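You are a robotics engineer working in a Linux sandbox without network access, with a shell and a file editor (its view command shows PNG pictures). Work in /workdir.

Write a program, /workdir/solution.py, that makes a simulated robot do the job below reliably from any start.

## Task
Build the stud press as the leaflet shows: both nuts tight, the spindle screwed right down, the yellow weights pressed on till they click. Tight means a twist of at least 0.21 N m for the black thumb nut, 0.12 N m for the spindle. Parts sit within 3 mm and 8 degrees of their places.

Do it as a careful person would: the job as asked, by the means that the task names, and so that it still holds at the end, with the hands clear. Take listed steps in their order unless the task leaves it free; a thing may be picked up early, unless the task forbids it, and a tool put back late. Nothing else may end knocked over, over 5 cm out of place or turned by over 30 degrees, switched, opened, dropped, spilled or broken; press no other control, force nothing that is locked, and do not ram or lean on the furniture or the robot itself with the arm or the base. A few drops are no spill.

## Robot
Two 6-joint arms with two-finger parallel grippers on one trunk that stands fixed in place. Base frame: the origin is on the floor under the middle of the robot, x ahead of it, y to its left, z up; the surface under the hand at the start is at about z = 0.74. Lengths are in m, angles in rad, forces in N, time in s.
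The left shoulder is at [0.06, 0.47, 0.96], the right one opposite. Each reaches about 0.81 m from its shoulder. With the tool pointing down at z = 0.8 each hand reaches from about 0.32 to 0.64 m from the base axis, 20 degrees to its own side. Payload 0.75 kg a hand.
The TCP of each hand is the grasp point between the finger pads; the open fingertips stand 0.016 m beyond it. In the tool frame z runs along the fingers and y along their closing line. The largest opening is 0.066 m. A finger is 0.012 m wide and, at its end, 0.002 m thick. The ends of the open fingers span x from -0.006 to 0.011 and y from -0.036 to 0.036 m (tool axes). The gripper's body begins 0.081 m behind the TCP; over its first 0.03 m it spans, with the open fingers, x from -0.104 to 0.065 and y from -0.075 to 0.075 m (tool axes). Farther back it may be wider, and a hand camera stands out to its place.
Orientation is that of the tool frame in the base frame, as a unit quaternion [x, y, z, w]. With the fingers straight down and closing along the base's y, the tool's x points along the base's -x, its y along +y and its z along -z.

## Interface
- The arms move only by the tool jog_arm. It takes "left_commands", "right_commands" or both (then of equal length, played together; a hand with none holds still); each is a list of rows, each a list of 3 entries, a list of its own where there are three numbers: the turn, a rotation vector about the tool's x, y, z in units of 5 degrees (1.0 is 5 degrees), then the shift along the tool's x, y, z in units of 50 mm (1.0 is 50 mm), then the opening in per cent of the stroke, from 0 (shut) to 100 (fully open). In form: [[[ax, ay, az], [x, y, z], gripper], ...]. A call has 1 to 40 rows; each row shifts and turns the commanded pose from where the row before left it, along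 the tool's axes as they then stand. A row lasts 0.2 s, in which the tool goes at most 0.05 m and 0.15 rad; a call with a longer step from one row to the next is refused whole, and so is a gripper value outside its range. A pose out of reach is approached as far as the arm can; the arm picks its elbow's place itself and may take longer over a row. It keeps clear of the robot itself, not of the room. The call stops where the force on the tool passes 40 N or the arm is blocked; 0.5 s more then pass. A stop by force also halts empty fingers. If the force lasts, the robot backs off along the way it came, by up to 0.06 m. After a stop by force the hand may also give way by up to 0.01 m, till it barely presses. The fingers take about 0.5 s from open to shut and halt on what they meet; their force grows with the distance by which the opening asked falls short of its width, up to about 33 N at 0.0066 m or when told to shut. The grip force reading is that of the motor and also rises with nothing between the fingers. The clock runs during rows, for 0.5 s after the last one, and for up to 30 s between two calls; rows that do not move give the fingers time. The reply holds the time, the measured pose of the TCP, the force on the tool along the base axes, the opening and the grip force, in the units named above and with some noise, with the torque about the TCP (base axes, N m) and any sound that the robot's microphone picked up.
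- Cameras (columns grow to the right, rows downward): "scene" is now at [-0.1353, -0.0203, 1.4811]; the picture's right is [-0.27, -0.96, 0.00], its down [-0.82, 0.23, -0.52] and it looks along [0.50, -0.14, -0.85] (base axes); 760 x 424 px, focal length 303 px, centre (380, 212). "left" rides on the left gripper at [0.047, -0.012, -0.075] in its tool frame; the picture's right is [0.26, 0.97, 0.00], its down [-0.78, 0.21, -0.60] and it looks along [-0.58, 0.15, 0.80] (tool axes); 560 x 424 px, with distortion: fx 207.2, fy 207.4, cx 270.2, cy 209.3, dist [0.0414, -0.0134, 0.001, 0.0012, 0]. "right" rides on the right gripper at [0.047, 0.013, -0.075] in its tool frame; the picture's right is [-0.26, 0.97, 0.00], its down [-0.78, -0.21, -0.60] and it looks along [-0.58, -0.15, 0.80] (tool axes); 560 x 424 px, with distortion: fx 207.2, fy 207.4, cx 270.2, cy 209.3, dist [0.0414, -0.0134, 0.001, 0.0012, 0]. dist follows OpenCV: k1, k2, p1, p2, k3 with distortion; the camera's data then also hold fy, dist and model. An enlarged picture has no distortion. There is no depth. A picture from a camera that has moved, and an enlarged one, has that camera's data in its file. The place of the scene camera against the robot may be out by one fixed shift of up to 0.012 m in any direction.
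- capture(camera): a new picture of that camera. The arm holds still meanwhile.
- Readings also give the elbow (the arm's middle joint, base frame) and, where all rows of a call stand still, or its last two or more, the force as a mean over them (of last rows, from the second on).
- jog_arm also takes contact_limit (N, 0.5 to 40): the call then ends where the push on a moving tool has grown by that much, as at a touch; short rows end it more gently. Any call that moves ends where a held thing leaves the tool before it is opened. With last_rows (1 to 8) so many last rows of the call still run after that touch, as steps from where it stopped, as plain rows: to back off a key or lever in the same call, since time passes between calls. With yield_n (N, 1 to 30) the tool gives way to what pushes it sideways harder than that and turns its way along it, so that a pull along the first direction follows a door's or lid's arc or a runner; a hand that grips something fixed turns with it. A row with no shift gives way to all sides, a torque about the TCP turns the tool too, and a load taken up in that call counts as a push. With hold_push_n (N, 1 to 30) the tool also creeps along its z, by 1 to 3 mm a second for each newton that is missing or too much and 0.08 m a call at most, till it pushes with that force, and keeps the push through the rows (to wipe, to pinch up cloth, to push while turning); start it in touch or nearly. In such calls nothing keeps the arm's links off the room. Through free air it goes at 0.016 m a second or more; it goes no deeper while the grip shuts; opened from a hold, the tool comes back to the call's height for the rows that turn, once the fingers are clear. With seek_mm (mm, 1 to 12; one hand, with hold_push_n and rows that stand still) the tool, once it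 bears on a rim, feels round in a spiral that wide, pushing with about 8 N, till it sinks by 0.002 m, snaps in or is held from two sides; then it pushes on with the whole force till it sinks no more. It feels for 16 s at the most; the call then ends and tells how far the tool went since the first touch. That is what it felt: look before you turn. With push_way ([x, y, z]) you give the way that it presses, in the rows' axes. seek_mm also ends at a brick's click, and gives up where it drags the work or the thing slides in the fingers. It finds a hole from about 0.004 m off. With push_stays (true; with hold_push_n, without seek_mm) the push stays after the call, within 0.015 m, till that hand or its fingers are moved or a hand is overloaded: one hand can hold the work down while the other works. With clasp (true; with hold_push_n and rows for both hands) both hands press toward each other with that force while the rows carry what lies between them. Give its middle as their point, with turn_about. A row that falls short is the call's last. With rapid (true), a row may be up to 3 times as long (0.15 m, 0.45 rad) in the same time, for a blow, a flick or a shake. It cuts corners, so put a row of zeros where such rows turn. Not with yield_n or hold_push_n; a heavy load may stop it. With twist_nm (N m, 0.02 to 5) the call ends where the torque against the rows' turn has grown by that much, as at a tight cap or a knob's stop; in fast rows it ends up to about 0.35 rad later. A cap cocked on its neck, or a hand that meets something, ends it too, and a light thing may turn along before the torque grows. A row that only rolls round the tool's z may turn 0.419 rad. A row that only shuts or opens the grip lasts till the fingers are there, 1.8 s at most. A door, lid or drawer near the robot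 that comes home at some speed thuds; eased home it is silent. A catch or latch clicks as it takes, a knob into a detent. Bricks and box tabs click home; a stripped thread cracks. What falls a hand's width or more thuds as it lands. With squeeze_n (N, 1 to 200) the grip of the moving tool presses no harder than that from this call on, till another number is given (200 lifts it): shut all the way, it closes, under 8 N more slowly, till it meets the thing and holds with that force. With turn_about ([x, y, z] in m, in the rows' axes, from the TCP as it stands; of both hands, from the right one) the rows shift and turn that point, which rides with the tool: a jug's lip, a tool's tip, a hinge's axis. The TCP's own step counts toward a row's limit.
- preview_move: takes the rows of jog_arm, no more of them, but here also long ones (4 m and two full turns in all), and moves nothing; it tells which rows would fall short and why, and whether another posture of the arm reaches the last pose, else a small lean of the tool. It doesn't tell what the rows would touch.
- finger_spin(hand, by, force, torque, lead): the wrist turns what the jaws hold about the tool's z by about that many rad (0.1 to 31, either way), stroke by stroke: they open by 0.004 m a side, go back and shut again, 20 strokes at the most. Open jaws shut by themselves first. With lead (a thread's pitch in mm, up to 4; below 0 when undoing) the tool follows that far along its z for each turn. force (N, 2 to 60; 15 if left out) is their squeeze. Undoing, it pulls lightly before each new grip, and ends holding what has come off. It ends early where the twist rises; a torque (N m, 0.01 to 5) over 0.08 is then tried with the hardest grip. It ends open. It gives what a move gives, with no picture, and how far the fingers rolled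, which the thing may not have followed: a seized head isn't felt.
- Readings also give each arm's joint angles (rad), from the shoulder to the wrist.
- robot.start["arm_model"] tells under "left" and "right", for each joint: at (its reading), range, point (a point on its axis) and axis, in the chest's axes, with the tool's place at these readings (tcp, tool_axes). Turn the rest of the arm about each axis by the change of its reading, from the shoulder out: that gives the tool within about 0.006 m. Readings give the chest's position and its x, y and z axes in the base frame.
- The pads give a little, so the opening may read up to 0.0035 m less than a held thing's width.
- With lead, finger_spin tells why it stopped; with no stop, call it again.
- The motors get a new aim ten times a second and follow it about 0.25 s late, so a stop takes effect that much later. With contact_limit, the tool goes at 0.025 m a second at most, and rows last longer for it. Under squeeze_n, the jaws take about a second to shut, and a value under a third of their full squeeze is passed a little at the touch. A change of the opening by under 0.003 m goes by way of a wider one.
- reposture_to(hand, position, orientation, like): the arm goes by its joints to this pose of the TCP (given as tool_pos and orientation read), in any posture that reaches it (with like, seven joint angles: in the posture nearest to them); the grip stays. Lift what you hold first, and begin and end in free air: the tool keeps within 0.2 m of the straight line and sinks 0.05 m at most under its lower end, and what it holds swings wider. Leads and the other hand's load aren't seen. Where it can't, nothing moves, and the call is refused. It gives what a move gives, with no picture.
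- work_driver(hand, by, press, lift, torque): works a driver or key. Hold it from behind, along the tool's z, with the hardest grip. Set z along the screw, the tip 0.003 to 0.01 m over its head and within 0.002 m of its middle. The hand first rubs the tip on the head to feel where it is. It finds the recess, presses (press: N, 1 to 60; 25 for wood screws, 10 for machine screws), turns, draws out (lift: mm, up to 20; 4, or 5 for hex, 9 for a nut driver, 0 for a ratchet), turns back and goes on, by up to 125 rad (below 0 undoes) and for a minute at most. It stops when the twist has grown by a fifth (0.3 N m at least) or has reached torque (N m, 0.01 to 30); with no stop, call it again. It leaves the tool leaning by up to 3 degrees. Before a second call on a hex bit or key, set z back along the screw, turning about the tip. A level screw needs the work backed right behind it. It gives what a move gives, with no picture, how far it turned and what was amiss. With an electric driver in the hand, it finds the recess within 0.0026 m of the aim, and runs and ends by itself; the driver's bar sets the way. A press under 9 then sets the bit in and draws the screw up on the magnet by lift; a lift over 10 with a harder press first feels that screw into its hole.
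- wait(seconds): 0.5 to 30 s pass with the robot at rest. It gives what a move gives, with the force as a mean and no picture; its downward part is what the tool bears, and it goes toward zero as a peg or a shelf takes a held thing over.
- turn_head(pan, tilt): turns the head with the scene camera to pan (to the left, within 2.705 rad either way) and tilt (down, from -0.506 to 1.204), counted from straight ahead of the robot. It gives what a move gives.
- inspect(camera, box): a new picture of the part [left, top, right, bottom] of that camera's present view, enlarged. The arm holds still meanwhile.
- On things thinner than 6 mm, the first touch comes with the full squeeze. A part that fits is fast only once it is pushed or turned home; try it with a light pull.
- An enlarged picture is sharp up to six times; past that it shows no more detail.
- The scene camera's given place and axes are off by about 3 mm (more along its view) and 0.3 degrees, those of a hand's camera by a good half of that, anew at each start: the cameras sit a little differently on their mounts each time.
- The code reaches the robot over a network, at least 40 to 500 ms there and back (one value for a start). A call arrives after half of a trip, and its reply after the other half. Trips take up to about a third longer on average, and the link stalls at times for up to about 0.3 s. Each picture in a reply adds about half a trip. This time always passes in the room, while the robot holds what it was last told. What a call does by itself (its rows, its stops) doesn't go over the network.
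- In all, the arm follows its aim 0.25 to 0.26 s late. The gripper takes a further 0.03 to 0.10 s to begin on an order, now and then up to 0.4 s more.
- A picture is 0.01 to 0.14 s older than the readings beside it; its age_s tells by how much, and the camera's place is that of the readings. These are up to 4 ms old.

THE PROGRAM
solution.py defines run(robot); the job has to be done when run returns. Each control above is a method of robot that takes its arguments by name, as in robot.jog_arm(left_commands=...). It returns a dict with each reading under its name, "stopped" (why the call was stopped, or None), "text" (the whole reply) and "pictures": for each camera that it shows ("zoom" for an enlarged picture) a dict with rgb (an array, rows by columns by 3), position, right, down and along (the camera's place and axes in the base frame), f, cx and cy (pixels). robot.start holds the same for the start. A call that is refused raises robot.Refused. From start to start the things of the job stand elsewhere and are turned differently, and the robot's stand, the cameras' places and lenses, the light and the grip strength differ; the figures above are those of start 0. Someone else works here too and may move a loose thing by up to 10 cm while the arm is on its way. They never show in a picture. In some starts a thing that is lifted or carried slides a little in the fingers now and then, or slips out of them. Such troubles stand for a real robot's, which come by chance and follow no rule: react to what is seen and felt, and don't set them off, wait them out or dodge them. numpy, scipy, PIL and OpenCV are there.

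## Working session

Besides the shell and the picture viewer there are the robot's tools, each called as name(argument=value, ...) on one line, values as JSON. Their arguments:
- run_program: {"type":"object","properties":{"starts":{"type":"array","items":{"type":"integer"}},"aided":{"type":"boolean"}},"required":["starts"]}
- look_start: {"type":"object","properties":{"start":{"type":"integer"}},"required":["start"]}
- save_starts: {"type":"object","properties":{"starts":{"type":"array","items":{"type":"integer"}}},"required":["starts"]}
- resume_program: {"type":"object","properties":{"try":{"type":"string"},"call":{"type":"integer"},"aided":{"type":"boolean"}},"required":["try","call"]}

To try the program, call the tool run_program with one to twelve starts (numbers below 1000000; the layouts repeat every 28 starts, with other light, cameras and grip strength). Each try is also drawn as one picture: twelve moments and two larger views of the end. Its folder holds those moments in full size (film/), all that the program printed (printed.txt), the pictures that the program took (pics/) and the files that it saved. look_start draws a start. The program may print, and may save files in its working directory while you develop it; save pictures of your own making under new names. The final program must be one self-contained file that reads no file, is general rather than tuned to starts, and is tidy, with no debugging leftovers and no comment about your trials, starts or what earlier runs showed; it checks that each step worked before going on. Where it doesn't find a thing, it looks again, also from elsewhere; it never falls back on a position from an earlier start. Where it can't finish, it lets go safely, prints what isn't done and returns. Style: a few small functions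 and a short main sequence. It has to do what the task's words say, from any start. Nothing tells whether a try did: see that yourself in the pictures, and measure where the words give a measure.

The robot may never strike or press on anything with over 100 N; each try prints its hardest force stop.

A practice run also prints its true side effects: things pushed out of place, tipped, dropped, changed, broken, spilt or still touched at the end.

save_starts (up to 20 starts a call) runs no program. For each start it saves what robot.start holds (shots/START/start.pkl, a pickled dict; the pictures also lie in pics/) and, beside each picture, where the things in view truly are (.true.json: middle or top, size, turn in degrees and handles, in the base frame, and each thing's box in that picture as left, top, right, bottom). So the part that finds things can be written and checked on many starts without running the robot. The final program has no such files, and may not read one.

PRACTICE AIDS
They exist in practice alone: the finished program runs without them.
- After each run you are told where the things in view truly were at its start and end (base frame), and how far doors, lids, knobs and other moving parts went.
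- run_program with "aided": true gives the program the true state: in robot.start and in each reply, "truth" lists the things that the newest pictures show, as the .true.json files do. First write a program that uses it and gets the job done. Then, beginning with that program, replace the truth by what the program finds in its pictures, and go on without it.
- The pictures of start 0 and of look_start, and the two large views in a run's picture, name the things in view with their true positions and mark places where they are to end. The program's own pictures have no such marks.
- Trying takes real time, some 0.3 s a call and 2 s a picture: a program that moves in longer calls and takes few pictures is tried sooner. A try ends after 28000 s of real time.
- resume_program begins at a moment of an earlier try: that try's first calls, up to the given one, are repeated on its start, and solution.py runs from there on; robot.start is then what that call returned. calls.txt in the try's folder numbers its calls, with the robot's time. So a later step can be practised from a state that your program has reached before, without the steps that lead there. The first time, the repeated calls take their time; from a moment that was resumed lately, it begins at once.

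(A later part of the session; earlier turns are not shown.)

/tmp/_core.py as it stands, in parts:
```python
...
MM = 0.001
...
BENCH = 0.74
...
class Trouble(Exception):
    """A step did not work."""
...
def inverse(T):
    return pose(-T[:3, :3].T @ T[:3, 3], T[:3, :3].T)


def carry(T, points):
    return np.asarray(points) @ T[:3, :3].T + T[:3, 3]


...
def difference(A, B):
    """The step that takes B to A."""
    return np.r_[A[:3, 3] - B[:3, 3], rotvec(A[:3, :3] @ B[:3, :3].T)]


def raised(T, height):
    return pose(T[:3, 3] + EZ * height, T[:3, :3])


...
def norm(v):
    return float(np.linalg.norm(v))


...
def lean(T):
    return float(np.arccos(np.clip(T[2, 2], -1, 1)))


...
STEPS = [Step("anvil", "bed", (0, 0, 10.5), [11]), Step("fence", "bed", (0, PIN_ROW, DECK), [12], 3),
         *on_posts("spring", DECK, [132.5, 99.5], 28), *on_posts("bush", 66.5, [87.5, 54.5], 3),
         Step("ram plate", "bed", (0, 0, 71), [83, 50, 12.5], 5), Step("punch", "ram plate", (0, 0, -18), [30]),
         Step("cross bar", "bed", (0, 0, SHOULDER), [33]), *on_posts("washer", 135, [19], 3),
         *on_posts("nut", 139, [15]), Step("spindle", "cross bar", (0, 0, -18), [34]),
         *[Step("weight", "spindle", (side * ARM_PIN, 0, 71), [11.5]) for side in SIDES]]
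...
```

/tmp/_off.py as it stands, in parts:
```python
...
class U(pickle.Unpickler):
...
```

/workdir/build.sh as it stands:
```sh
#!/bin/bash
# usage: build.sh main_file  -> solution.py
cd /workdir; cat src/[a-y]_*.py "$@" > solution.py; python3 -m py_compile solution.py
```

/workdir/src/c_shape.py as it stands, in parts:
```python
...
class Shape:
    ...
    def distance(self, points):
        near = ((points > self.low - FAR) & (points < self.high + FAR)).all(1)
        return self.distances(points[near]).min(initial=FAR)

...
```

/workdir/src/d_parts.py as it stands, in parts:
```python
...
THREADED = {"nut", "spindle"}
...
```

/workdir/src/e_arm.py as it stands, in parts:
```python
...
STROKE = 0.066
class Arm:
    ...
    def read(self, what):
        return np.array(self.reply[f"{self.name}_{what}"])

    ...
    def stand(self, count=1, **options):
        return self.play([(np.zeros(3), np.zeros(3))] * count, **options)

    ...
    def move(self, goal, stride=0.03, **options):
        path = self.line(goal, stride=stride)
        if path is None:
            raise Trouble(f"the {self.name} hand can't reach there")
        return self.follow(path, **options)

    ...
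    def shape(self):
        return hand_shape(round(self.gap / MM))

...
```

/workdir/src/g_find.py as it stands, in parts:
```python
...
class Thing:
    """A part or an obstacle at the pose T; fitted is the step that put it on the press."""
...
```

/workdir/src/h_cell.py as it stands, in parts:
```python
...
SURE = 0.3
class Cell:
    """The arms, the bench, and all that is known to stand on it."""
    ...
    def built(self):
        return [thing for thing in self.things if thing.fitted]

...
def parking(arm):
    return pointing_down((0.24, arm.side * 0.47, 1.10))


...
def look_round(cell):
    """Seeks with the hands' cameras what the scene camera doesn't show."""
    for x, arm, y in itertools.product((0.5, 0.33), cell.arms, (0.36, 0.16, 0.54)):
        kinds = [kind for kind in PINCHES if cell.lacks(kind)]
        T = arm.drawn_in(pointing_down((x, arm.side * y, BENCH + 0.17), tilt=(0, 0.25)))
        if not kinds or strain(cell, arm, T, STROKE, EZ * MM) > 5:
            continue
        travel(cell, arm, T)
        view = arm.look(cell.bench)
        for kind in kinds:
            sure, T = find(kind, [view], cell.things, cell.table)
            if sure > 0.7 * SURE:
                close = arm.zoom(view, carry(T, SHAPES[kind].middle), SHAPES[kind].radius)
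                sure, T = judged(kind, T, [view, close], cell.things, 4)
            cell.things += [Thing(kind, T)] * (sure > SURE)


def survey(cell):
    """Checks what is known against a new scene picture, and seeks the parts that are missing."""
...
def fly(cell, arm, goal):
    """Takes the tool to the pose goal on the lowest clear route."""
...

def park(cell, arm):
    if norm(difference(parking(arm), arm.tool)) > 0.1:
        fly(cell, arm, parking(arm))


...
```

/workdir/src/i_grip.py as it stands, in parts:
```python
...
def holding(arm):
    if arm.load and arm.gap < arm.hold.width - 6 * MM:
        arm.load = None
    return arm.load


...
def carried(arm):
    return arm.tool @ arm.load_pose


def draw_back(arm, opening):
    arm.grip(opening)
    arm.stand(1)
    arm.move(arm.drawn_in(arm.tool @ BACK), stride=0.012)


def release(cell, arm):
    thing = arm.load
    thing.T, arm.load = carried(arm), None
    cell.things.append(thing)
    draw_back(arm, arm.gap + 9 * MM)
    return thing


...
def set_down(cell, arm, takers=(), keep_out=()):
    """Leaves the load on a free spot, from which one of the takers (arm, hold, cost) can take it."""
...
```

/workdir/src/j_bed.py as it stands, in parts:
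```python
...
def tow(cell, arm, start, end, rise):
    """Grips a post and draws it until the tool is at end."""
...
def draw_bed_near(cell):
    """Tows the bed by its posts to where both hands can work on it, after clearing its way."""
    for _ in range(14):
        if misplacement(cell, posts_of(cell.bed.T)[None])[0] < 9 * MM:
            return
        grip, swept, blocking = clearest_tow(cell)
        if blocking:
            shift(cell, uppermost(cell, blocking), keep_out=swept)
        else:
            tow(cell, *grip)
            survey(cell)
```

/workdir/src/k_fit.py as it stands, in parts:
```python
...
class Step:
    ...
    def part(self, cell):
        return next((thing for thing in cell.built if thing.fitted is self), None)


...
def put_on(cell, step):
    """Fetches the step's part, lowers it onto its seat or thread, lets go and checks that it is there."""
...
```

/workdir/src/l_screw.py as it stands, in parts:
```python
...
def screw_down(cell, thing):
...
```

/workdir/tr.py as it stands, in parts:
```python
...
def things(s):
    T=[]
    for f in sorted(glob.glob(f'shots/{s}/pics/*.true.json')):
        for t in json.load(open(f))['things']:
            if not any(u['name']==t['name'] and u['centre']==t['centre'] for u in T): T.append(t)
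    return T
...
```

```bash
cd /workdir; cat src/k_fit.py src/l_screw.py src/m_main.py; cat dev/harness.py dev/rec.py dev/off.py dev/data.py dev/t_find.py dev/t_all.sh dev/lib.py
```

```text
# ---------------------------------------------------------------- fitting the parts

class Step:
    """A part's seat on its base and, over that seat (mm), the rims to pass, its thread's start and its free drop."""

    def __init__(self, kind, base, seat, gates, thread=0, drop=0):
        self.kind, self.base, self.seat = kind, base, pose(np.array(seat) * MM)
        self.gates, self.thread, self.drop = np.array(gates) * MM, thread * MM, drop * MM

    def place(self, cell):
        return cell.the(self.base).T @ self.seat

    def part(self, cell):
        return next((thing for thing in cell.built if thing.fitted is self), None)


def on_posts(kind, height, gates, **more):
    return [Step(kind, "bed", (side * POST, 0, height), gates, **more) for side in SIDES]


STEPS = [Step("anvil", "bed", (0, 0, 10.5), [11]),
         Step("fence", "bed", (0, PIN_ROW, DECK), [12], drop=3),
         *on_posts("spring", DECK, [132.5, 99.5], drop=28),
         *on_posts("bush", 66.5, [87.5, 54.5], drop=3),
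         Step("ram plate", "bed", (0, 0, 71), [83, 50, 12.5], drop=5),
         Step("punch", "ram plate", (0, 0, -18), [30], drop=12),
         Step("cross bar", "bed", (0, 0, SHOULDER), [33]),
         *on_posts("washer", 135, [19], drop=3),
         *on_posts("nut", 139.5, [14.5], thread=7.7),
         Step("spindle", "cross bar", (0, 0, -16), [32], thread=28),
         *[Step("weight", "spindle", (side * ARM_PIN, 0, 71), [11.5]) for side in SIDES]]
ABOVE = 0.012


def leaving(cell, arm, thing, grip, width, step, limit=np.inf):
    """The cost of fitting a part that is held so, and how it is then turned and how far it drops."""
    place = step.place(cell)

    def cost_of(option, limit):
        turn, drop = option
        penalty = drop / 0.012 + 6 * (step.kind == "spindle" and abs(turn[1, 0]) > 0.1)
        height = step.thread + drop
        return penalty + leave(cell, arm, grip, width, raised(place @ turn, height), step.gates[0] + ABOVE - height, [thing], limit - penalty)

    drops = np.linspace(0, step.drop, 1 + min(4, int(step.drop / (2 * MM))))
    ways = sorted(turns(step.kind, np.eye(4), step.kind == "spindle"), key=lambda turn: abs(turn[1, 0]) > 0.1)
    return easiest([(turn, drop) for drop in drops for turn in ways], cost_of, limit)


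def takers(cell, step, thing):
    """The arms and holds that can fit the step's part, with the cost of that, the easiest first."""
    found = [(arm, hold, leaving(cell, arm, thing, hold.grip, hold.width, step)[0])
             for hold in holds(step.kind) if abs(hold.angle) < 55 * DEG for arm in cell.arms]
    return sorted([taker for taker in found if taker[2] < np.inf], key=lambda taker: taker[2])


def fetch(cell, step):
    """Gets the step's part into a hand that can fit it, by way of other spots on the bench if need be."""
    for _ in range(5):
        loose = [thing for thing in cell.all(step.kind) if not thing.fitted]
        loose = [thing for thing in loose if norm(difference(thing.T, step.place(cell))[:2]) < 8 * MM] or loose
        if not loose:
            raise Trouble(f"no {step.kind} is to be seen")
        if uppermost(cell, loose) is not loose:
            shift(cell, uppermost(cell, loose))
            continue
        able = takers(cell, step, loose[0])
        if not able:
            raise Trouble(f"neither hand can bring the {step.kind} to its place")
        found = easiest([(arm, thing, hold, cost) for arm, hold, cost in able for thing in loose],
                        lambda option, limit: option[3] + approach(cell, *option[:3], limit - option[3])[0], 16)[1]
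        if found:
            pick(cell, *found[:3])
            return found[0]
        shift(cell, loose, able)
    raise Trouble(f"the {step.kind} can't be brought into a good grip")


def sight(cell, arm, step):
    """Looks at the load and at what it goes onto, and corrects the poses of both."""
    view = check_load(cell, arm)
    close = arm.zoom(view, step.place(cell)[:3, 3] + EZ * step.gates[0], 0.02)
    base = cell.the(step.base)
    for thing, spread in [(cell.bed, spreads(2.5, 0, 0, 1.5))] + [(base, spreads(0.7, 0, 0, 1))] * (base is not cell.bed):
        hiding = [(other.shape, other.T) for other in cell.besides(thing)] + [(arm.load.shape, carried(arm))]
        T, quality = refit(thing.shape, thing.T, [view, close], spread, hiding)
        if quality > 0.28:
            cell.relocate(thing, T)
        elif thing is cell.bed:
            thing.doubted = True
            raise Trouble("the bed isn't where it was")


def height_over(arm, place):
    return carried(arm)[2, 3] - place[2, 3]


def peck(arm, place, gate):
    """Lines the load up just over a rim and lowers it lightly; says whether it went past."""
    if abs(height_over(arm, place) - gate) > 8 * MM:
        arm.move(tool_for(arm, raised(place, gate + 4 * MM)), stride=0.008, still=1)
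    arm.settle(tool_for(arm, raised(place, gate + 2 * MM)), 0.5, 1.2, 1)
    for depth in (1.5, 4, 6.5):
        arm.nudge(tool_for(arm, raised(place, gate - depth * MM)), spreads(0.8, 1, 2, 2).diagonal(), free=False)
        if height_over(arm, place) < gate - 2.8 * MM:
            return True
    return False


def pass_gate(cell, arm, step, turn, gate):
    for attempt in range(8):
        place = step.place(cell) @ turn
        aside = pose(ring(0.7 * MM * (attempt > 1), 6)[attempt * 5 % 6])
        if height_over(arm, place) < gate - 2.8 * MM or peck(arm, aside @ place, gate):
            return
        arm.move(tool_for(arm, raised(place, gate + 5 * MM)), free=False)
        sight(cell, arm, step)
    raise Trouble(f"the {step.kind} doesn't go on")


def come_over(cell, arm, step):
    """Brings the load over its place; gives its turn there and the height at which it is to be let go."""
    for _ in range(3):
        held = arm.load_pose
        found = leaving(cell, arm, arm.load, inverse(held), arm.hold.width, step)[1]
        if not found:
            raise Trouble(f"the {step.kind} sits badly in the fingers")
        travel(cell, arm, tool_for(arm, raised(step.place(cell) @ found[0], step.gates[0] + ABOVE)))
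        sight(cell, arm, step)
        if (abs(difference(arm.load_pose, held)) < spreads(5, 5, 5, 5).diagonal()).all():
            break
    return found[0], step.thread + found[1]


def push_home(arm, step, place, height):
    """Lowers the load to a height over its place, pushing as need be; a weight must be heard to snap on."""
    arm.move(tool_for(arm, raised(place, height - 3 * MM * (height <= step.thread))), stride=0.008, still=2, free=False)
    for force in (3, 6, 10, None):
        if arm.snapped if step.kind == "weight" else height_over(arm, place) < height + 2.2 * MM:
            return
        if not (force and holding(arm)):
            raise Trouble(f"the {step.kind} doesn't go home")
        arm.push(force)


def put_on(cell, step):
    """Fetches the step's part, lowers it onto its seat or thread, lets go and checks that it is there."""
    arm = fetch(cell, step)
    turn, height = come_over(cell, arm, step)
    arm.snapped = False
    for gate in step.gates:
        pass_gate(cell, arm, step, turn, gate)
    place = raised(step.place(cell) @ turn, step.thread)
    push_home(arm, step, step.place(cell) @ turn, height)
    thing = release(cell, arm)
    thing.T = place
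    expect(cell, arm, thing, spreads(0.8, 3, 1.5, 2 * (thing.kind not in ROUND)))
    if thing.T[2, 3] > place[2, 3] + 3 * MM or norm(difference(thing.T, place)[:2]) > 3 * MM:
        raise Trouble(f"the {step.kind} doesn't sit right")
    thing.T, thing.fitted = upright(*thing.T[:2, 3], place[2, 3], heading(thing.T)), step


# ---------------------------------------------------------------- screwing down

ROLL, LIFT = 2.9, 0.02
TWISTS = {"nut": (0.3, 0.3, 0.3, 0.27, 0.27, 0.27, 0.25, 0.25), "spindle": (0.17,) * 5}


def stroke_start(arm, thing):
    """The readings at which the hand grips a threaded part from above with the most roll ahead of it."""
    postures = [arm.posture(T @ holds(thing.kind)[0].grip) for T in turns(thing.kind, thing.T)]
    found = min((q for q in postures if q is not None and arm.wound(q) > -ROLL), key=arm.wound, default=None)
    if found is None:
        raise Trouble(f"the {arm.name} hand can't turn the {thing.kind}")
    return found


def height_of(cell, arm, thing):
    """Measures a threaded part; gives its height over its seat."""
    if not measure(cell, arm, thing, spreads(1, 3, 0, 8 * (thing.kind not in ROUND))):
        if thing.T[2, 3] > thing.fitted.place(cell)[2, 3] + thing.fitted.thread - 2 * MM:
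            thing.fitted, thing.doubted = None, True
        raise Trouble(f"the {thing.kind} isn't where it was")
    return thing.T[2, 3] - thing.fitted.place(cell)[2, 3]


def stroke(arm, thing, most, rate, twist, **options):
    """From just above, grips a threaded part, turns it on and lets go; says whether that twist was reached."""
    hold, start = holds(thing.kind)[0], stroke_start(arm, thing)
    arm.roll(arm.wound(start) - arm.wound())
    arm.settle(raised(arm.tool_at(start), LIFT - 2 * MM), 2.5, 5, 3, 2)
    arm.move(arm.tool_at(start), stride=0.008)
    arm.settle(arm.tool_at(start), 1, 1.8, 1.5, 4)
    arm.grip(0)
    arm.stand(1)
    if abs(arm.gap - hold.width) > 4 * MM:
        raise Trouble(f"the fingers missed the {thing.kind}")
    before = arm.tool
    arm.roll(min(most, ROLL - arm.wound()), rate, twist_nm=twist, **options)
    reached = "torque" in (arm.reply["stopped"] or "")
    thing.T = raised(thing.T, arm.tool[2, 3] - before[2, 3]) @ turned(EZ, heading(arm.tool) - heading(before))
    arm.grip(hold.opening)
    arm.move(arm.drawn_in(raised(arm.tool, LIFT)), stride=0.01)
    return reached


def run_down(cell, arm, thing):
    """Turns a threaded part in long strokes until it meets its seat."""
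    height = height_of(cell, arm, thing)
    for _ in range(16):
        push = {"hold_push_n": 3} if height > thing.fitted.thread - 1.5 * MM else {}
        met = stroke(arm, thing, 2 * ROLL if thing.kind in ROUND else np.pi, 0.3, 0.1, **push)
        height = height_of(cell, arm, thing)
        if met and height < 3 * MM:
            return
    raise Trouble(f"the {thing.kind} doesn't screw down")


def tighten(cell, arm, thing):
    """Short, slow strokes until the twist has been felt twice."""
    felt = 0
    for twist in TWISTS[thing.kind]:
        felt += stroke(arm, thing, 0.45, 0.05, twist)
        height_of(cell, arm, thing)
        if felt == 2:
            return
    raise Trouble(f"the {thing.kind} doesn't get tight")


def line_up(cell, arm, spindle):
    """Tightens the spindle a little more if that brings its handle into line with the cross bar."""
    for _ in range(2):
        short = wrapped(heading(spindle.T) - heading(cell.bed.T), np.pi)
        if 3 * DEG < short < 25 * DEG:
            stroke(arm, spindle, short + 0.08, 0.05, 0.33)
            height_of(cell, arm, spindle)


def screw_down(cell, thing):
    hold = holds(thing.kind)[0]
    arm = min(cell.arms, key=lambda arm: arm.stretch(raised(thing.T @ hold.grip, LIFT)))
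    arm.opening = hold.opening
    travel(cell, arm, raised(arm.tool_at(stroke_start(arm, thing)), LIFT))
    run_down(cell, arm, thing)
    tighten(cell, arm, thing)
    if thing.kind == "spindle":
        line_up(cell, arm, thing)
    thing.T = upright(*thing.fitted.place(cell)[:3, 3], heading(thing.T))


# ---------------------------------------------------------------- the job

def free_hands(cell):
    """Sets down what is held, and opens and draws back a hand that is among things."""
    for arm in cell.arms:
        arm.stand()
        if holding(arm):
            set_down(cell, arm)
        elif norm(difference(parking(arm), arm.tool)) > 0.1:
            draw_back(arm, min(max(arm.opening, arm.gap + 12 * MM, 0.03), STROKE))


def persist(cell, action, *arguments):
    """Does an action; where it goes wrong, frees the hands, looks at the bench anew and tries again."""
    for tries_left in range(6, -1, -1):
        try:
            if tries_left < 6:
                free_hands(cell)
                survey(cell)
            return action(cell, *arguments)
        except Exception as trouble:
            if not tries_left:
                raise Trouble(trouble) from trouble
            print(f"Trying again: {trouble}")


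def do_step(cell, step):
    if not cell.built:
        draw_bed_near(cell)
    if not step.part(cell):
        put_on(cell, step)
    if step.kind in THREADED:
        screw_down(cell, step.part(cell))


def finish(cell):
    """Leaves both hands empty and clear of the work."""
    for arm in cell.arms:
        try:
            if holding(arm):
                set_down(cell, arm)
        except (Trouble, cell.robot.Refused):
            lower_and_let_go(cell, arm)
        park(cell, arm)


def run(robot):
    cell, steps = Cell(robot), list(STEPS)
    try:
        learn_bench(cell)
        survey(cell)
        while steps:
            persist(cell, do_step, steps[0])
            steps.pop(0)
    except (Trouble, robot.Refused) as trouble:
        print(f"Stopped: {trouble}. Not done: {', '.join(step.kind for step in steps)}.")
    finish(cell)


import sys,os,time,pickle,glob,io; sys.path.insert(0,'/workdir/dev')
from rec import Rec
np.set_printoptions(precision=2,suppress=True,linewidth=170)
R=None; LOGN=[0]
def clock(): return R.clock if R else 0
def note(*a):
    with open('log.txt','a') as f: print(f'[{R.calls:4d} {clock():6.1f}]',*a,file=f)
def log(tag,thing,T,quality,a,b,*views):
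    from mont import mont
    LOGN[0]+=1; name=f'v{R.calls:04d}_{tag}_{thing.kind.replace(" ","")}'
    d=difference(T,thing.T) if tag!='load' else a
    note(tag,thing.kind,T[:3,3]/MM,'lean %.1f'%(lean(T)/DEG),'d',d[:3]/MM,d[3:]/DEG,'q %.2f'%quality,'' if tag=='load' else 'c %.2f/%.2f'%(a,b))
    ims=[]
    for v in views:
        im=v.rgb.copy()
        for x,y in v.project(thing.shape.outline(T,v)[0])[::2]: cv2.circle(im,(int(x*16),int(y*16)),14,(255,0,255),-1,cv2.LINE_AA,4)
        ims.append(im)
    mont(ims,name+'.jpg',2)
    pickle.dump(dict(kind=thing.kind,T0=thing.T,T=T,views=[packed(v) for v in views]),open(name+'.pkl','wb'))
def packed(v): return dict(T=v.T,focal=v.focal,centre=v.centre,dist=v.dist,size=v.size,bench_tone=v.bench_tone,rgb=cv2.imencode('.jpg',v.rgb,[1,96])[1],blocked=cv2.imencode('.png',v.blocked)[1])
def unpacked(d):
    v=View.__new__(View); v.__dict__.update(d); v.rgb=cv2.imdecode(d['rgb'],1); v.blocked=cv2.imdecode(d['blocked'],0); return v
def logged(path):
    d=pickle.load(open(glob.glob('/workdir/runs/'+path+'*.pkl')[0],'rb')); d['views']=[unpacked(v) for v in d['views']]; return d
class P(pickle.Pickler):
    def persistent_id(s,o):
        if isinstance(o,type) and o.__module__==Cell.__module__: return ('g',o.__name__)
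        if isinstance(o,Rec): return ('r',)
        if isinstance(o,Shape):
            for k,v in SHAPES.items():
                if v is o: return ('s',k)
class U(pickle.Unpickler):
    def persistent_load(s,p): return globals()[p[1]] if p[0]=='g' else R if p[0]=='r' else SHAPES[p[1]]
def _state(o):
    return {k:v for k,v in o.__dict__.items() if k not in('tone','green','light','reply','bench')}
def save(cell,tag):
    import copyreg
    class PP(P):
        def reducer_override(s,o):
            if type(o).__module__==Cell.__module__ and not isinstance(o,type): return (_new,(type(o),),_state(o))
            return NotImplemented
        def persistent_id(s,o):
            if o is _new: return ('g','_new')
            return P.persistent_id(s,o)
    with open(f'state_{R.calls:04d}_{tag}.pkl','wb') as f: PP(f).dump((cell,R.calls,R.truth))
    note('saved',tag)
def _new(c): return c.__new__(c)
def begin(robot,path=None):
    global R
    R=Rec(robot)
    if not path: return Cell(R)
    cell,R.calls,R.truth=U(open(glob.glob('/workdir/runs/'+path+'*')[0],'rb')).load()
    for a in cell.arms:
        if not hasattr(a,'command'): a.sag,a.command,a.lost=SAG,a.q+a.lag,np.ones(6,bool)
    cell.fixtures[0].shape=PLINTH
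    if hasattr(cell,'scene'): cell.bench=BenchMap(cell.scene)
    return cell
def rep(a,tag): note(tag,a.name,a.tool[:3,3]/MM,'F',a.read('force'),'T',np.round(a.read('torque')*1000),'gap %.1f'%(a.gap/MM),a.reply['stopped'])
def track(a,place,tag):
    d=difference(carried(a),place); note(' ',tag,d[:3]/MM,d[3:]/DEG,'F',a.read('force'),'T',np.round(a.read('torque')*1000),'gap %.1f'%(a.gap/MM),a.reply['stopped'] or '')
def said(a): return ' | '.join(l for l in a.reply['text'].split('\n') if not l.startswith(('left_','right_','chest','head','clock')))[:400]
_play=Arm.play; PLAYS=[]
def _logged_play(a,rows,**o):
    q0=a.q; c=a.command; ok=_play(a,rows,**o)
    PLAYS.append(dict(call=R.calls,arm=a.name,q0=q0,q=a.q,c=c,sag=a.sag,rows=rows,o=o,ok=ok,F=a.read('force'),T=a.read('torque'),raw=a.read('joint angles'),clock=R.clock,said=said(a),tool=a.tool))
    return ok
Arm.play=_logged_play
import atexit; atexit.register(lambda: PLAYS and pickle.dump(PLAYS,open('plays.pkl','wb')))
import numpy as np
class Rec:
    """counts calls, keeps the latest truth"""
    def __init__(s,robot): s._r=robot; s.start=robot.start; s.Refused=robot.Refused; s.calls=0; s.clock=0; s.truth={}; s._t(robot.start)
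    def _t(s,r):
        s.clock=r.get('clock',s.clock)
        for t in r.get('truth',[]):
            L=s.truth.setdefault(t['name'],[])
            L[:]=[u for u in L if np.hypot(*(np.array(u['centre'])-t['centre'])[:2])>0.012]+[t]
    def __getattr__(s,n):
        if n.startswith('__'): raise AttributeError(n)
        def f(**k):
            r=getattr(s._r,n)(**k); s.calls+=1; s._t(r); s.last=r; return r
        return f
"""offline: load a saved cell"""
import sys,os; sys.path.insert(0,'/workdir'); sys.path.insert(0,'/workdir/dev')
import glob
_src=''.join(open(f).read() for f in sorted(glob.glob('/workdir/src/[a-y]_*.py'))+['/workdir/dev/harness.py'])
open('/tmp/_off.py','w').write(_src)
exec(compile(_src,'/tmp/_off.py','exec'),globals())
from mont import mont
class Dummy: start={}; Refused=Exception
def note(*a): print(*a)
def cell_at(path): return begin(Dummy(),path)
from lib import *
def survey(s):
    o=pickle.load(open(glob.glob(f'runs/00[45]_start{s}/survey.pkl')[0],'rb'))
    vs=[View(list(r['pictures'].values())[0]) for r in o]; tr={}
    for r in o:
        for t in r.get('truth',[]):
            L=tr.setdefault(t['name'],[])
            if not any(u['centre']==t['centre'] for u in L): L.append(t)
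    return vs[0],stitched(vs[0],vs[1:]),tr
from data import *
NAMES={'bed':'press bed','anvil':'black anvil die','fence':'white fence bar','ram plate':'ram plate','punch':'steel punch die','cross bar':'blue cross bar','spring':'red rubber spring','bush':'brass guide bush','washer':'thick washer','nut':'black thumb nut','spindle':'spindle','weight':'yellow fly weight','rest':'washer rest'}
for s in map(int,sys.argv[1:]):
    w,v,tr=survey(s); t0=time.time(); off=None
    table=find_table(w); things=[]; line=f'start {s}'
    for kind in ['bed','block',70,'cross bar','ram plate','rest','spring','weight','fence',36,'anvil','nut','bush','washer','spindle','punch',14]:
        if kind not in SHAPES:
            c=find_clutter(v,things,table,kind*MM); things+=c; line+=f' [{len(c)}]'; continue
        line+=f' |{kind[:3]}'
        for n in range(1+(kind in TWICE)):
            q,T=find(kind,[v],things,table)
            if T is None: line+=' none'; continue
            m=carry(T,SHAPES[kind].middle)
            if off is None: off=np.array(tr['press bed'][0]['centre'])-m
            d=min([norm((np.array(t['centre'])-m-off)[:2]) for t in tr.get(NAMES.get(kind),[])],default=0)/MM
            if q>0.25: things.append(Thing(kind,T))
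            line+=f" {q*100:.0f}"+(f"!{d:.0f}" if d>4 and kind!='weight' else '')
    print(line,f'{time.time()-t0:.0f}s')
    cv2.imwrite(f'pics/f{s}.png',draw(v,[(t.shape,t.T) for t in things],zoom=1)[:,100:,::-1])
./py dev/t_find.py 0 1 2 3 4 5 6 > /tmp/o1 2>&1 & ./py dev/t_find.py 7 8 9 10 11 12 13 >/tmp/o2 2>&1; wait; tail -qn 12 /tmp/o1 /tmp/o2
import sys,glob,pickle,time; sys.path.insert(0,'/workdir/dev'); sys.path.insert(0,'/workdir')
import numpy as np
np.set_printoptions(precision=2,suppress=True,linewidth=170)
_src=''.join(open(f).read() for f in sorted(glob.glob('/workdir/src/[a-y]_*.py')))
open('/tmp/_core.py','w').write(_src)
exec(compile(_src,'/tmp/_core.py','exec'),globals())
from mont import mont
def asview(d):
    v=View.__new__(View); v.__dict__.update(d); return v
def rect(v,T,w,h,s,grid=10):
    """plane z=0 of T, w x h mm, s px/mm"""
    xs=(np.arange(int(w*s))-w*s/2)/s*MM; ys=-(np.arange(int(h*s))-h*s/2)/s*MM
    X,Y=np.meshgrid(xs,ys); P=carry(T,np.dstack([X,Y,0*X]))
    im=sample(v.rgb,v.project(P),cv2.INTER_CUBIC).copy()
    im=(255*(im/255.)**0.7).astype(np.uint8)
    if grid:
        for x in range(-int(w/2/grid)*grid,int(w/2)+1,grid):
            for y in range(-int(h/2/grid)*grid,int(h/2)+1,grid):
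                cv2.drawMarker(im,(int(w*s/2+x*s),int(h*s/2-y*s)),(255,0,0) if x and y else (255,255,0),cv2.MARKER_CROSS,5,1)
    return im
def draw(v,items,others=(),zoom=2,crop=None,pad=25):
    """items: (shape,T)"""
    im=cv2.resize((255*(v.rgb/255.)**0.75).astype(np.uint8),None,fx=zoom,fy=zoom,interpolation=cv2.INTER_CUBIC); P=[]
    for s,T in items:
        p=(v.project(s.outline(T,v,others)[0])+.5)*zoom-.5; P.append(p)
        for x,y in p: cv2.circle(im,(int(x*16),int(y*16)),12,(255,0,255),-1,cv2.LINE_AA,4)
    P=np.vstack(P)
    if crop and len(P):
        c=(P.min(0)+P.max(0))/2; h=max(((P.max(0)-P.min(0))/2+pad)/np.array(crop))*np.array(crop)
        k=crop[0]/(2*h[0]); im=cv2.warpAffine(im,np.array([[k,0,crop[0]/2-k*c[0]],[0,k,crop[1]/2-k*c[1]]]),crop,flags=cv2.INTER_AREA)
    return im
```

View /workdir/pics/leaf0.png

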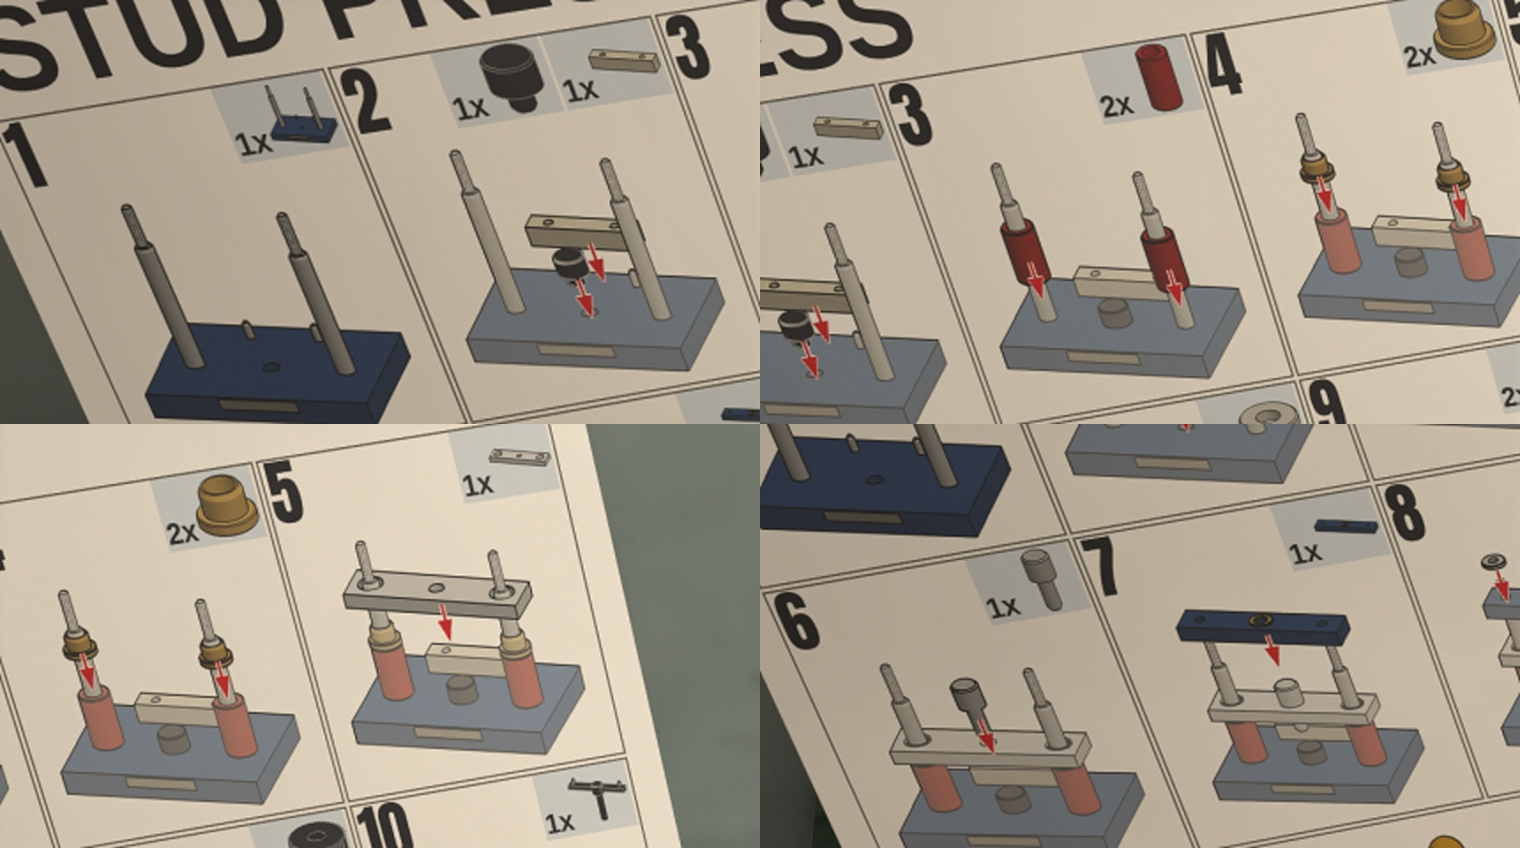

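View /workdir/start0/pics/000_scene.png

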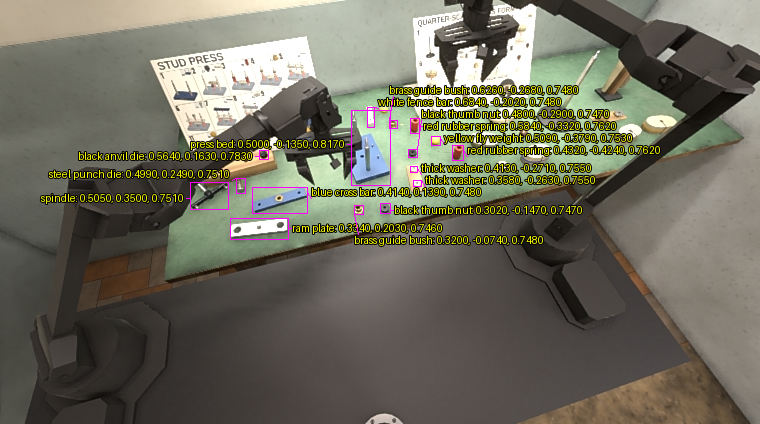

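```bash
cd /workdir; ./build.sh && echo built; cat dev/x11.py | head -70; ls runs | tr '\n' ' '
```

```text
built
def side(cell,tag,point,half=24):
    u=cell.wide.project(point); box=[int(v) for v in (u[0]-half*2,u[1]-half*1.5,u[0]+half*2,u[1]+half*1.5)]
    r=R.inspect(camera='scene',box=box); cv2.imwrite(f's{R.calls:04d}_{tag}.jpg',r['pictures']['zoom']['rgb'][...,::-1])
    for t in r.get('truth',[]):
        if any(k in t['name'] for k in ('nut','spindle','weight','bed')): note('   truth',{k:v for k,v in t.items() if k not in('box','size')})
def truth(arm,*keys):
    r=R.capture(camera=arm.name)
    for t in r.get('truth',[]):
        if any(k in t['name'] for k in keys): note('   truth',{k:v for k,v in t.items() if k not in('box','size')})
def start_thread(cell,arm,step,place):
    for attempt in range(4):
        side(cell,'in',place[:3,3]+EZ*0.04)
        for k in range(4):
            s=roll(arm,min(1.4,ROLL-arm.wound()),0.25,hold_push_n=3,twist_nm=0.12); track(arm,place,'fwd'); note(said(arm))
            if s: break
        if arm.gap<0.01: raise Trouble('left')
        side(cell,'fwd',place[:3,3]+EZ*0.04)
        z=arm.tool[2,3]
        arm.nudge(raised(arm.tool,0.005),spreads(2,1,3,3).diagonal(),free=False); track(arm,place,'pull')
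        if arm.tool[2,3]-z<0.0028:
            arm.follow([arm.q],free=False); return
        arm.move(raised(arm.tool,0.014)); roll(arm,-2.85-arm.wound()); sight(cell,arm,step)
        turn=upright(0,0,0,heading(inverse(step.place(cell))@carried(arm)))
        pass_gate(cell,arm,step,turn,step.gates[0]-2*MM*(step.kind=='spindle'))
    raise Trouble('thread')
def thread_on(cell,arm,step):
    place,_=insert(cell,arm,step)
    start_thread(cell,arm,step,place)
    thing=release(cell,arm,0.02); measure(cell,arm,thing,spreads(1.5,4,3,5*(thing.kind not in ROUND))); thing.fitted=True
    note('height',(thing.T[2,3]-place[2,3])/MM); truth(arm,step.kind)
def probe(cell,arm,thing):
    for twist in ((0.15,0.2,0.23,0.26,0.3,0.35) if thing.kind=='nut' else (0.13,0.16,0.2)):
        if thing.kind=='nut':
            arm.grip(0.04); truth(arm,'nut','bed'); roll(arm,-0.7 if arm.wound()>0 else 0.05); arm.settle(pose(thing.T[:3,3]*(1,1,0)+EZ*arm.tool[2,3],arm.tool[:3,:3]),0.8,2,2,3); arm.grip(0); arm.stand(1)
        q=arm.wound(); s=roll(arm,min(0.55,2.95-q),0.05,twist_nm=twist); rep(arm,f'twist {twist}'); note(said(arm),'rolled',round(arm.wound()-q,3),arm.read('grasp_force'))
        truth(arm,thing.kind,'bed')
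    if thing.kind=='nut':
        arm.grip(0.04); roll(arm,-arm.wound())
        for tq in (0.25,0.35):
            arm.note(R.finger_spin(hand=arm.name,by=1.0,force=60,torque=tq,lead=1.25)); note('spin',said(arm)); truth(arm,'nut','bed')
        arm.command,arm.lost=arm.q+arm.sag,np.ones(6,bool); arm.opening=0.04
def run(robot):
    cell=begin(robot,'016_start13/state_0088')
    cell.things.remove(cell.bed); survey(cell)
    for k in (8,9,11,13,14,15):
        step=STEPS[k]
        for attempt in range(3):
            try:
                arm,thing,hold=plan(cell,step)
                if step.kind in THREADED: hold=holds(step.kind)[0]
                note('STEP',step.kind,arm.name,hold.angle/DEG)
                pick(cell,arm,thing,hold)
                (thread_on if step.kind in THREADED else put_on)(cell,arm,step); break
            except Trouble as e:
                note('TROUBLE',e)
                arm.move(raised(arm.tool,0.03))
                if arm.load: set_down(cell,arm,lambda s:abs(reach_of(arm,s)-0.38)/0.1)
                survey(cell)
        if step.kind in THREADED: screw(cell,arm,thing,step)
        if step.kind=='weight': press(cell,arm,thing,step); truth(arm,'weight','spindle')
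        save(cell,f's{k}')
    for arm in cell.arms: park(cell,arm)
001_start0 003_start0 004_start0 004_start1 004_start2 004_start3 004_start4 004_start5 004_start6 005_start10 005_start11 005_start12 005_start13 005_start7 005_start8 005_start9 006_start3 007_start10 007_start3 007_start31 008_start10 008_start13 008_start2 008_start3 009_start13 009_start2 010_start13 011_start10 011_start13 012_start13 013_start13 014_start13 015_start0 015_start13 015_start3 015_start6 016_start13 017_start13 018_start13 019_start13 020_start13 021_start13 022_start13 022_start2 022_start5 023_start13 023_start2 024_start2 025_start13 026_start13 027_start13 028_start13 
```

```bash
cd /workdir; df -h . | tail -1; du -sh runs runs/028_start13 runs/028_start13/pics; ls shots | tr '\n' ' '; ls runs/028_start13 | head -5; ls runs/028_start13/pics | wc -l; tail -2 runs/028_start13/calls.txt | cut -c1-200
cat > src/m_main.py <<'EOF'


# ---------------------------------------------------------------- the job

def free_hand(cell, arm):
    """Sets down what the hand holds, or else opens it and draws it back."""
    arm.stand()
    if holding(arm):
        set_down(cell, arm)
    elif not parked(arm):
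        draw_back(arm, min(max(arm.opening, arm.gap + 12 * MM, 0.03), STROKE))


def let_go(cell, arm):
    """Lowers a load for which no spot was found until it touches something, and lets it go."""
    if holding(arm):
        bottom = carry(carried(arm), arm.load.shape.corners)[:, 2].min()
        arm.move(raised(arm.tool, BENCH - bottom), free=False, contact_limit=8)
        release(cell, arm)


def clear_hands(cell):
    """Leaves both hands empty and clear of the work."""
    for action, arm in itertools.product((free_hand, let_go, park), cell.arms):
        try:
            action(cell, arm)
        except Exception as trouble:
            print(f"The {arm.name} hand is in trouble: {trouble}")


def persist(cell, action, *arguments):
    """Does an action; where it goes wrong, clears the hands, looks at the bench anew and tries again."""
    for attempt in range(7):
        try:
            if attempt:
                clear_hands(cell)
            if attempt and cell.table:
                survey(cell)
            action(cell, *arguments)
            return True
        except Exception as trouble:
            print(f"That didn't work: {trouble}")
    return False


def do_step(cell, step):
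    if not cell.built:
        draw_bed_near(cell)
    if not step.part(cell):
        put_on(cell, step)
    if step.kind in THREADED:
        screw_down(cell, step.part(cell))


def run(robot):
    cell, steps = Cell(robot), list(STEPS)
    if persist(cell, learn_bench) and persist(cell, survey):
        while steps and persist(cell, do_step, steps[0]):
            steps.pop(0)
    clear_hands(cell)
    print("Not done: " + ", ".join(step.kind for step in steps) if steps else "The press is built.")
EOF
python3 - <<'EOF'
import re
p='/workdir/src/h_cell.py'; s=open(p).read()
s=s.replace('''def park(cell, arm):
    if norm(difference(parking(arm), arm.tool)) > 0.1:
        fly(cell, arm, parking(arm))
''','''def parked(arm):
    return norm(difference(parking(arm), arm.tool)) < 0.1


def park(cell, arm):
    if not parked(arm):
        fly(cell, arm, parking(arm))
''')
open(p,'w').write(s)
p='/workdir/src/j_bed.py'; s=open(p).read()
s=s.replace('''            tow(cell, *grip)
            survey(cell)
''','''            tow(cell, *grip)
            survey(cell)
    raise Trouble("the bed doesn't come within reach")
''')
open(p,'w').write(s)
# uniform spacing between the files
import glob
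for k,p in enumerate(sorted(glob.glob('/workdir/src/[a-y]_*.py'))):
    s=open(p).read().strip('\n')+'\n'
    s=re.sub(r'\n{4,}','\n\n\n',s)
    open(p,'w').write(('\n\n' if k else '')+s)
EOF
./build.sh && echo ok
```

```text
/dev/vda        252G  3.4G   78G   5% /
1.9G	runs
0 1 10 11 12 13 2 3 4 5 6 7 8 9 calls.txt
film
film.png
log.txt
pics
260
506 757.9 s capture
507 758.4 s inspect
ok
```

```bash
cd /workdir; time bash dev/t_all.sh
```

```text
Traceback (most recent call last):
  File "/workdir/dev/t_find.py", line 11, in <module>
    q,T=find(kind,[v],things,table)
        ~~~~^^^^^^^^^^^^^^^^^^^^^^^
  File "/tmp/_core.py", line 1068, in find
    return best([seated, sifted([U for T in guesses(kind, views[0], things, table) for U in perches(T, views[0], things)])], 1)[0]
                                                                                            ~~~~~~~^^^^^^^^^^^^^^^^^^^^^
  File "/tmp/_core.py", line 1027, in perches
    found += [U] * (lean(T) < 0.1 and thing.shape.distance(carry(inverse(thing.T), U[None, :3, 3])) < 5 * MM)
             ~~~~^~~~~~~~~~~~~~~~~~~~~~~~~~~~~~~~~~~~~~~~~~~~~~~~~~~~~~~~~~~~~~~~~~~~~~~~~~~~~~~~~~~~~~~~~~~~
TypeError: can't multiply sequence by non-int of type 'numpy.bool'
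Traceback (most recent call last):
  File "/workdir/dev/t_find.py", line 11, in <module>
    q,T=find(kind,[v],things,table)
        ~~~~^^^^^^^^^^^^^^^^^^^^^^^
  File "/tmp/_core.py", line 1068, in find
    return best([seated, sifted([U for T in guesses(kind, views[0], things, table) for U in perches(T, views[0], things)])], 1)[0]
                                                                                            ~~~~~~~^^^^^^^^^^^^^^^^^^^^^
  File "/tmp/_core.py", line 1027, in perches
    found += [U] * (lean(T) < 0.1 and thing.shape.distance(carry(inverse(thing.T), U[None, :3, 3])) < 5 * MM)
             ~~~~^~~~~~~~~~~~~~~~~~~~~~~~~~~~~~~~~~~~~~~~~~~~~~~~~~~~~~~~~~~~~~~~~~~~~~~~~~~~~~~~~~~~~~~~~~~~
TypeError: can't multiply sequence by non-int of type 'numpy.bool'
real	0m4.933s
user	0m8.737s
sys	0m0.494s
```

```bash
cd /workdir; grep -n '\] \* (' src/*.py | cut -c1-190
python3 - <<'EOF'
def sub(p,a,b):
    p='/workdir/src/'+p; s=open(p).read(); assert s.count(a)==1,(p,a,s.count(a)); open(p,'w').write(s.replace(a,b))
sub('g_find.py','''            found += [U] * (lean(T) < 0.1 and thing.shape.distance(carry(inverse(thing.T), U[None, :3, 3])) < 5 * MM)
''','''            if lean(T) < 0.1 and thing.shape.distance(carry(inverse(thing.T), U[None, :3, 3])) < 5 * MM:
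                found.append(U)
''')
sub('h_cell.py','''            cell.things += [Thing(kind, T)] * (sure > SURE)
''','''            if sure > SURE:
                cell.things.append(Thing(kind, T))
''')
EOF
cat > dev/ed.py <<'EOF'
def sub(p,a,b):
    p=p if p.startswith('/') else '/workdir/src/'+p; s=open(p).read(); assert s.count(a)==1,(p,a[:80],s.count(a)); open(p,'w').write(s.replace(a,b))
EOF
sed -i 's|^    cv2.imwrite(f.pics/f{s}.png|    pickle.dump(dict(things=[(t.kind,t.T,t.shape.corners if t.kind=="obstacle" else None) for t in things],table=table.shape.corners,truth=tr),open(f"pics/lay{s}.pkl","wb"))\n&|' dev/t_find.py
time bash dev/t_all.sh
```

```text
src/b_view.py:168:            trust = np.r_[[1 / MM] * 3, [4 / DEG] * 3] * (0.5 if search < 10 else 0.005)
src/c_shape.py:155:        normals = along[:, ::-1] * (1, -1)
src/c_shape.py:179:        merit = (self.strength[:, 1:-1] * ((b >= a) & (b > c))
src/e_arm.py:34:            R = R @ rot(self.axes[k] * (q[k] - self.rest[k]))
src/g_find.py:121:        spots = cells[cv2.dilate(solid, np.ones((7, 7), np.uint8)) > 0] * (1, 1, 0) + EZ * BENCH
src/g_find.py:146:            found += [U] * (lean(T) < 0.1 and thing.shape.distance(carry(inverse(thing.T), U[None, :3, 3])) < 5 * MM)
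src/h_cell.py:93:        cell.phantoms += [thing] * (thing.kind != "bed")
src/h_cell.py:110:            cell.things += [Thing(kind, T)] * (sure > SURE)
src/h_cell.py:168:    if not arm.follow(up + up[-1:] * (len(up) > 1) + across + across[-1:] * (len(down) > 1) + down, still=1):
src/i_grip.py:146:    kind, side = arm.load.kind, unit(arm.load_pose[0, :3] * (1, 1, 0))
src/i_grip.py:148:    return [resting(kind)] * (kind != "spindle") + [resting(kind, 90, roll) for roll in rolls if kind not in FLAT]
src/k_fit.py:86:    for thing, spread in [(cell.bed, spreads(2.5, 0, 0, 1.5))] + [(base, spreads(0.7, 0, 0, 1))] * (base is not cell.bed):
start 0 |bed 56 |blo 43 [2] |cro 55 |ram 58 |res 63 |spr 46 46 |wei 48 40 |fen 42 [2] |anv 39 |nut 51 47 |bus 53 48 |was 48 48 |spi 44 |pun 36 [1] 22s
start 1 |bed 47 |blo 59 [2] |cro 61 |ram 62 |res 53 |spr 62 61 |wei 49 49 |fen 58 [4] |anv 63 |nut 63 54 |bus 61 56 |was 64 62 |spi 10!225 |pun 57 [2] 21s
start 2 |bed 53 |blo 54 [2] |cro 61 |ram 60 |res 62 |spr 55 52 |wei 53 51 |fen 61 [2] |anv 50 |nut 56 50 |bus 58 53 |was 51 51 |spi 49 |pun 48 [1] 23s
start 3 |bed 47 |blo 56 [2] |cro 64 |ram 65 |res 65 |spr 63 53 |wei 56 54 |fen 69 [2] |anv 57 |nut 56 56 |bus 59 47 |was 66 61 |spi 48 |pun 59!7 [1] 24s
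start 4 |bed 38 |blo 51 [3] |cro 52 |ram 43 |res 70 |spr 56 51 |wei 55 42 |fen 29 [3] |anv 49 |nut 50 49 |bus 51 50 |was 50 50 |spi 23!31 |pun 50 [4] 23s
start 5 |bed 60 |blo 57 [2] |cro 62 |ram 80 |res 59 |spr 54 53 |wei 62 56 |fen 54 [1] |anv 68 |nut 68 66 |bus 56 53 |was 60 53 |spi 48!5 |pun 50 [1] 24s
start 6 |bed 44 |blo 52 [2] |cro 60 |ram 49 |res 70 |spr 59 55 |wei 52 48 |fen 37 [3] |anv 45 |nut 55 52 |bus 51 51 |was 50 49 |spi 41 |pun 48 [2] 15s
start 7 |bed 59 |blo 63 [2] |cro 59 |ram 68 |res 70 |spr 59 54 |wei 53 52 |fen 77 [2] |anv 59 |nut 63 52 |bus 59 51 |was 67 67 |spi 9!240 |pun 38!213 [2] 24s
start 8 |bed 62 |blo 59 [2] |cro 63 |ram 69 |res 66 |spr 55 53 |wei 55 51 |fen 50 [3] |anv 59 |nut 59 58 |bus 54 54 |was 58 55 |spi 57 |pun 44 [3] 20s
start 9 |bed 51 |blo 55 [2] |cro 63 |ram 60 |res 67 |spr 58 54 |wei 68 57 |fen 56 [3] |anv 52 |nut 54 51 |bus 51 50 |was 51 50 |spi 36 |pun 45 [3] 16s
start 10 |bed 57 |blo 58 [2] |cro 58 |ram 64 |res 57 |spr 54 45 |wei 53 52 |fen 53 [2] |anv 48 |nut 54 51 |bus 56 52 |was 47 47 |spi 44 |pun 48 [3] 24s
start 11 |bed 47 |blo 54 [2] |cro 59 |ram 53 |res 75 |spr 62 62 |wei 62 57 |fen 66 [2] |anv 64 |nut 57 52 |bus 63 55 |was 67 63 |spi 51!5 |pun 55!4 [3] 24s
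start 12 |bed 59 |blo 56 [2] |cro 67 |ram 69 |res 54 |spr 54 53 |wei 57 54 |fen 49 [2] |anv 60 |nut 67 65 |bus 66 55 |was 68 57 |spi 44!5 |pun 42 [2] 21s
start 13 |bed 60 |blo 50 [2] |cro 60 |ram 65 |res 66 |spr 48 48 |wei 50 48 |fen 59 [4] |anv 52 |nut 53 52 |bus 59 51 |was 56 56 |spi 58 |pun 36!4 [3] 14s
real	2m45.439s
user	5m19.247s
sys	0m1.372s
```

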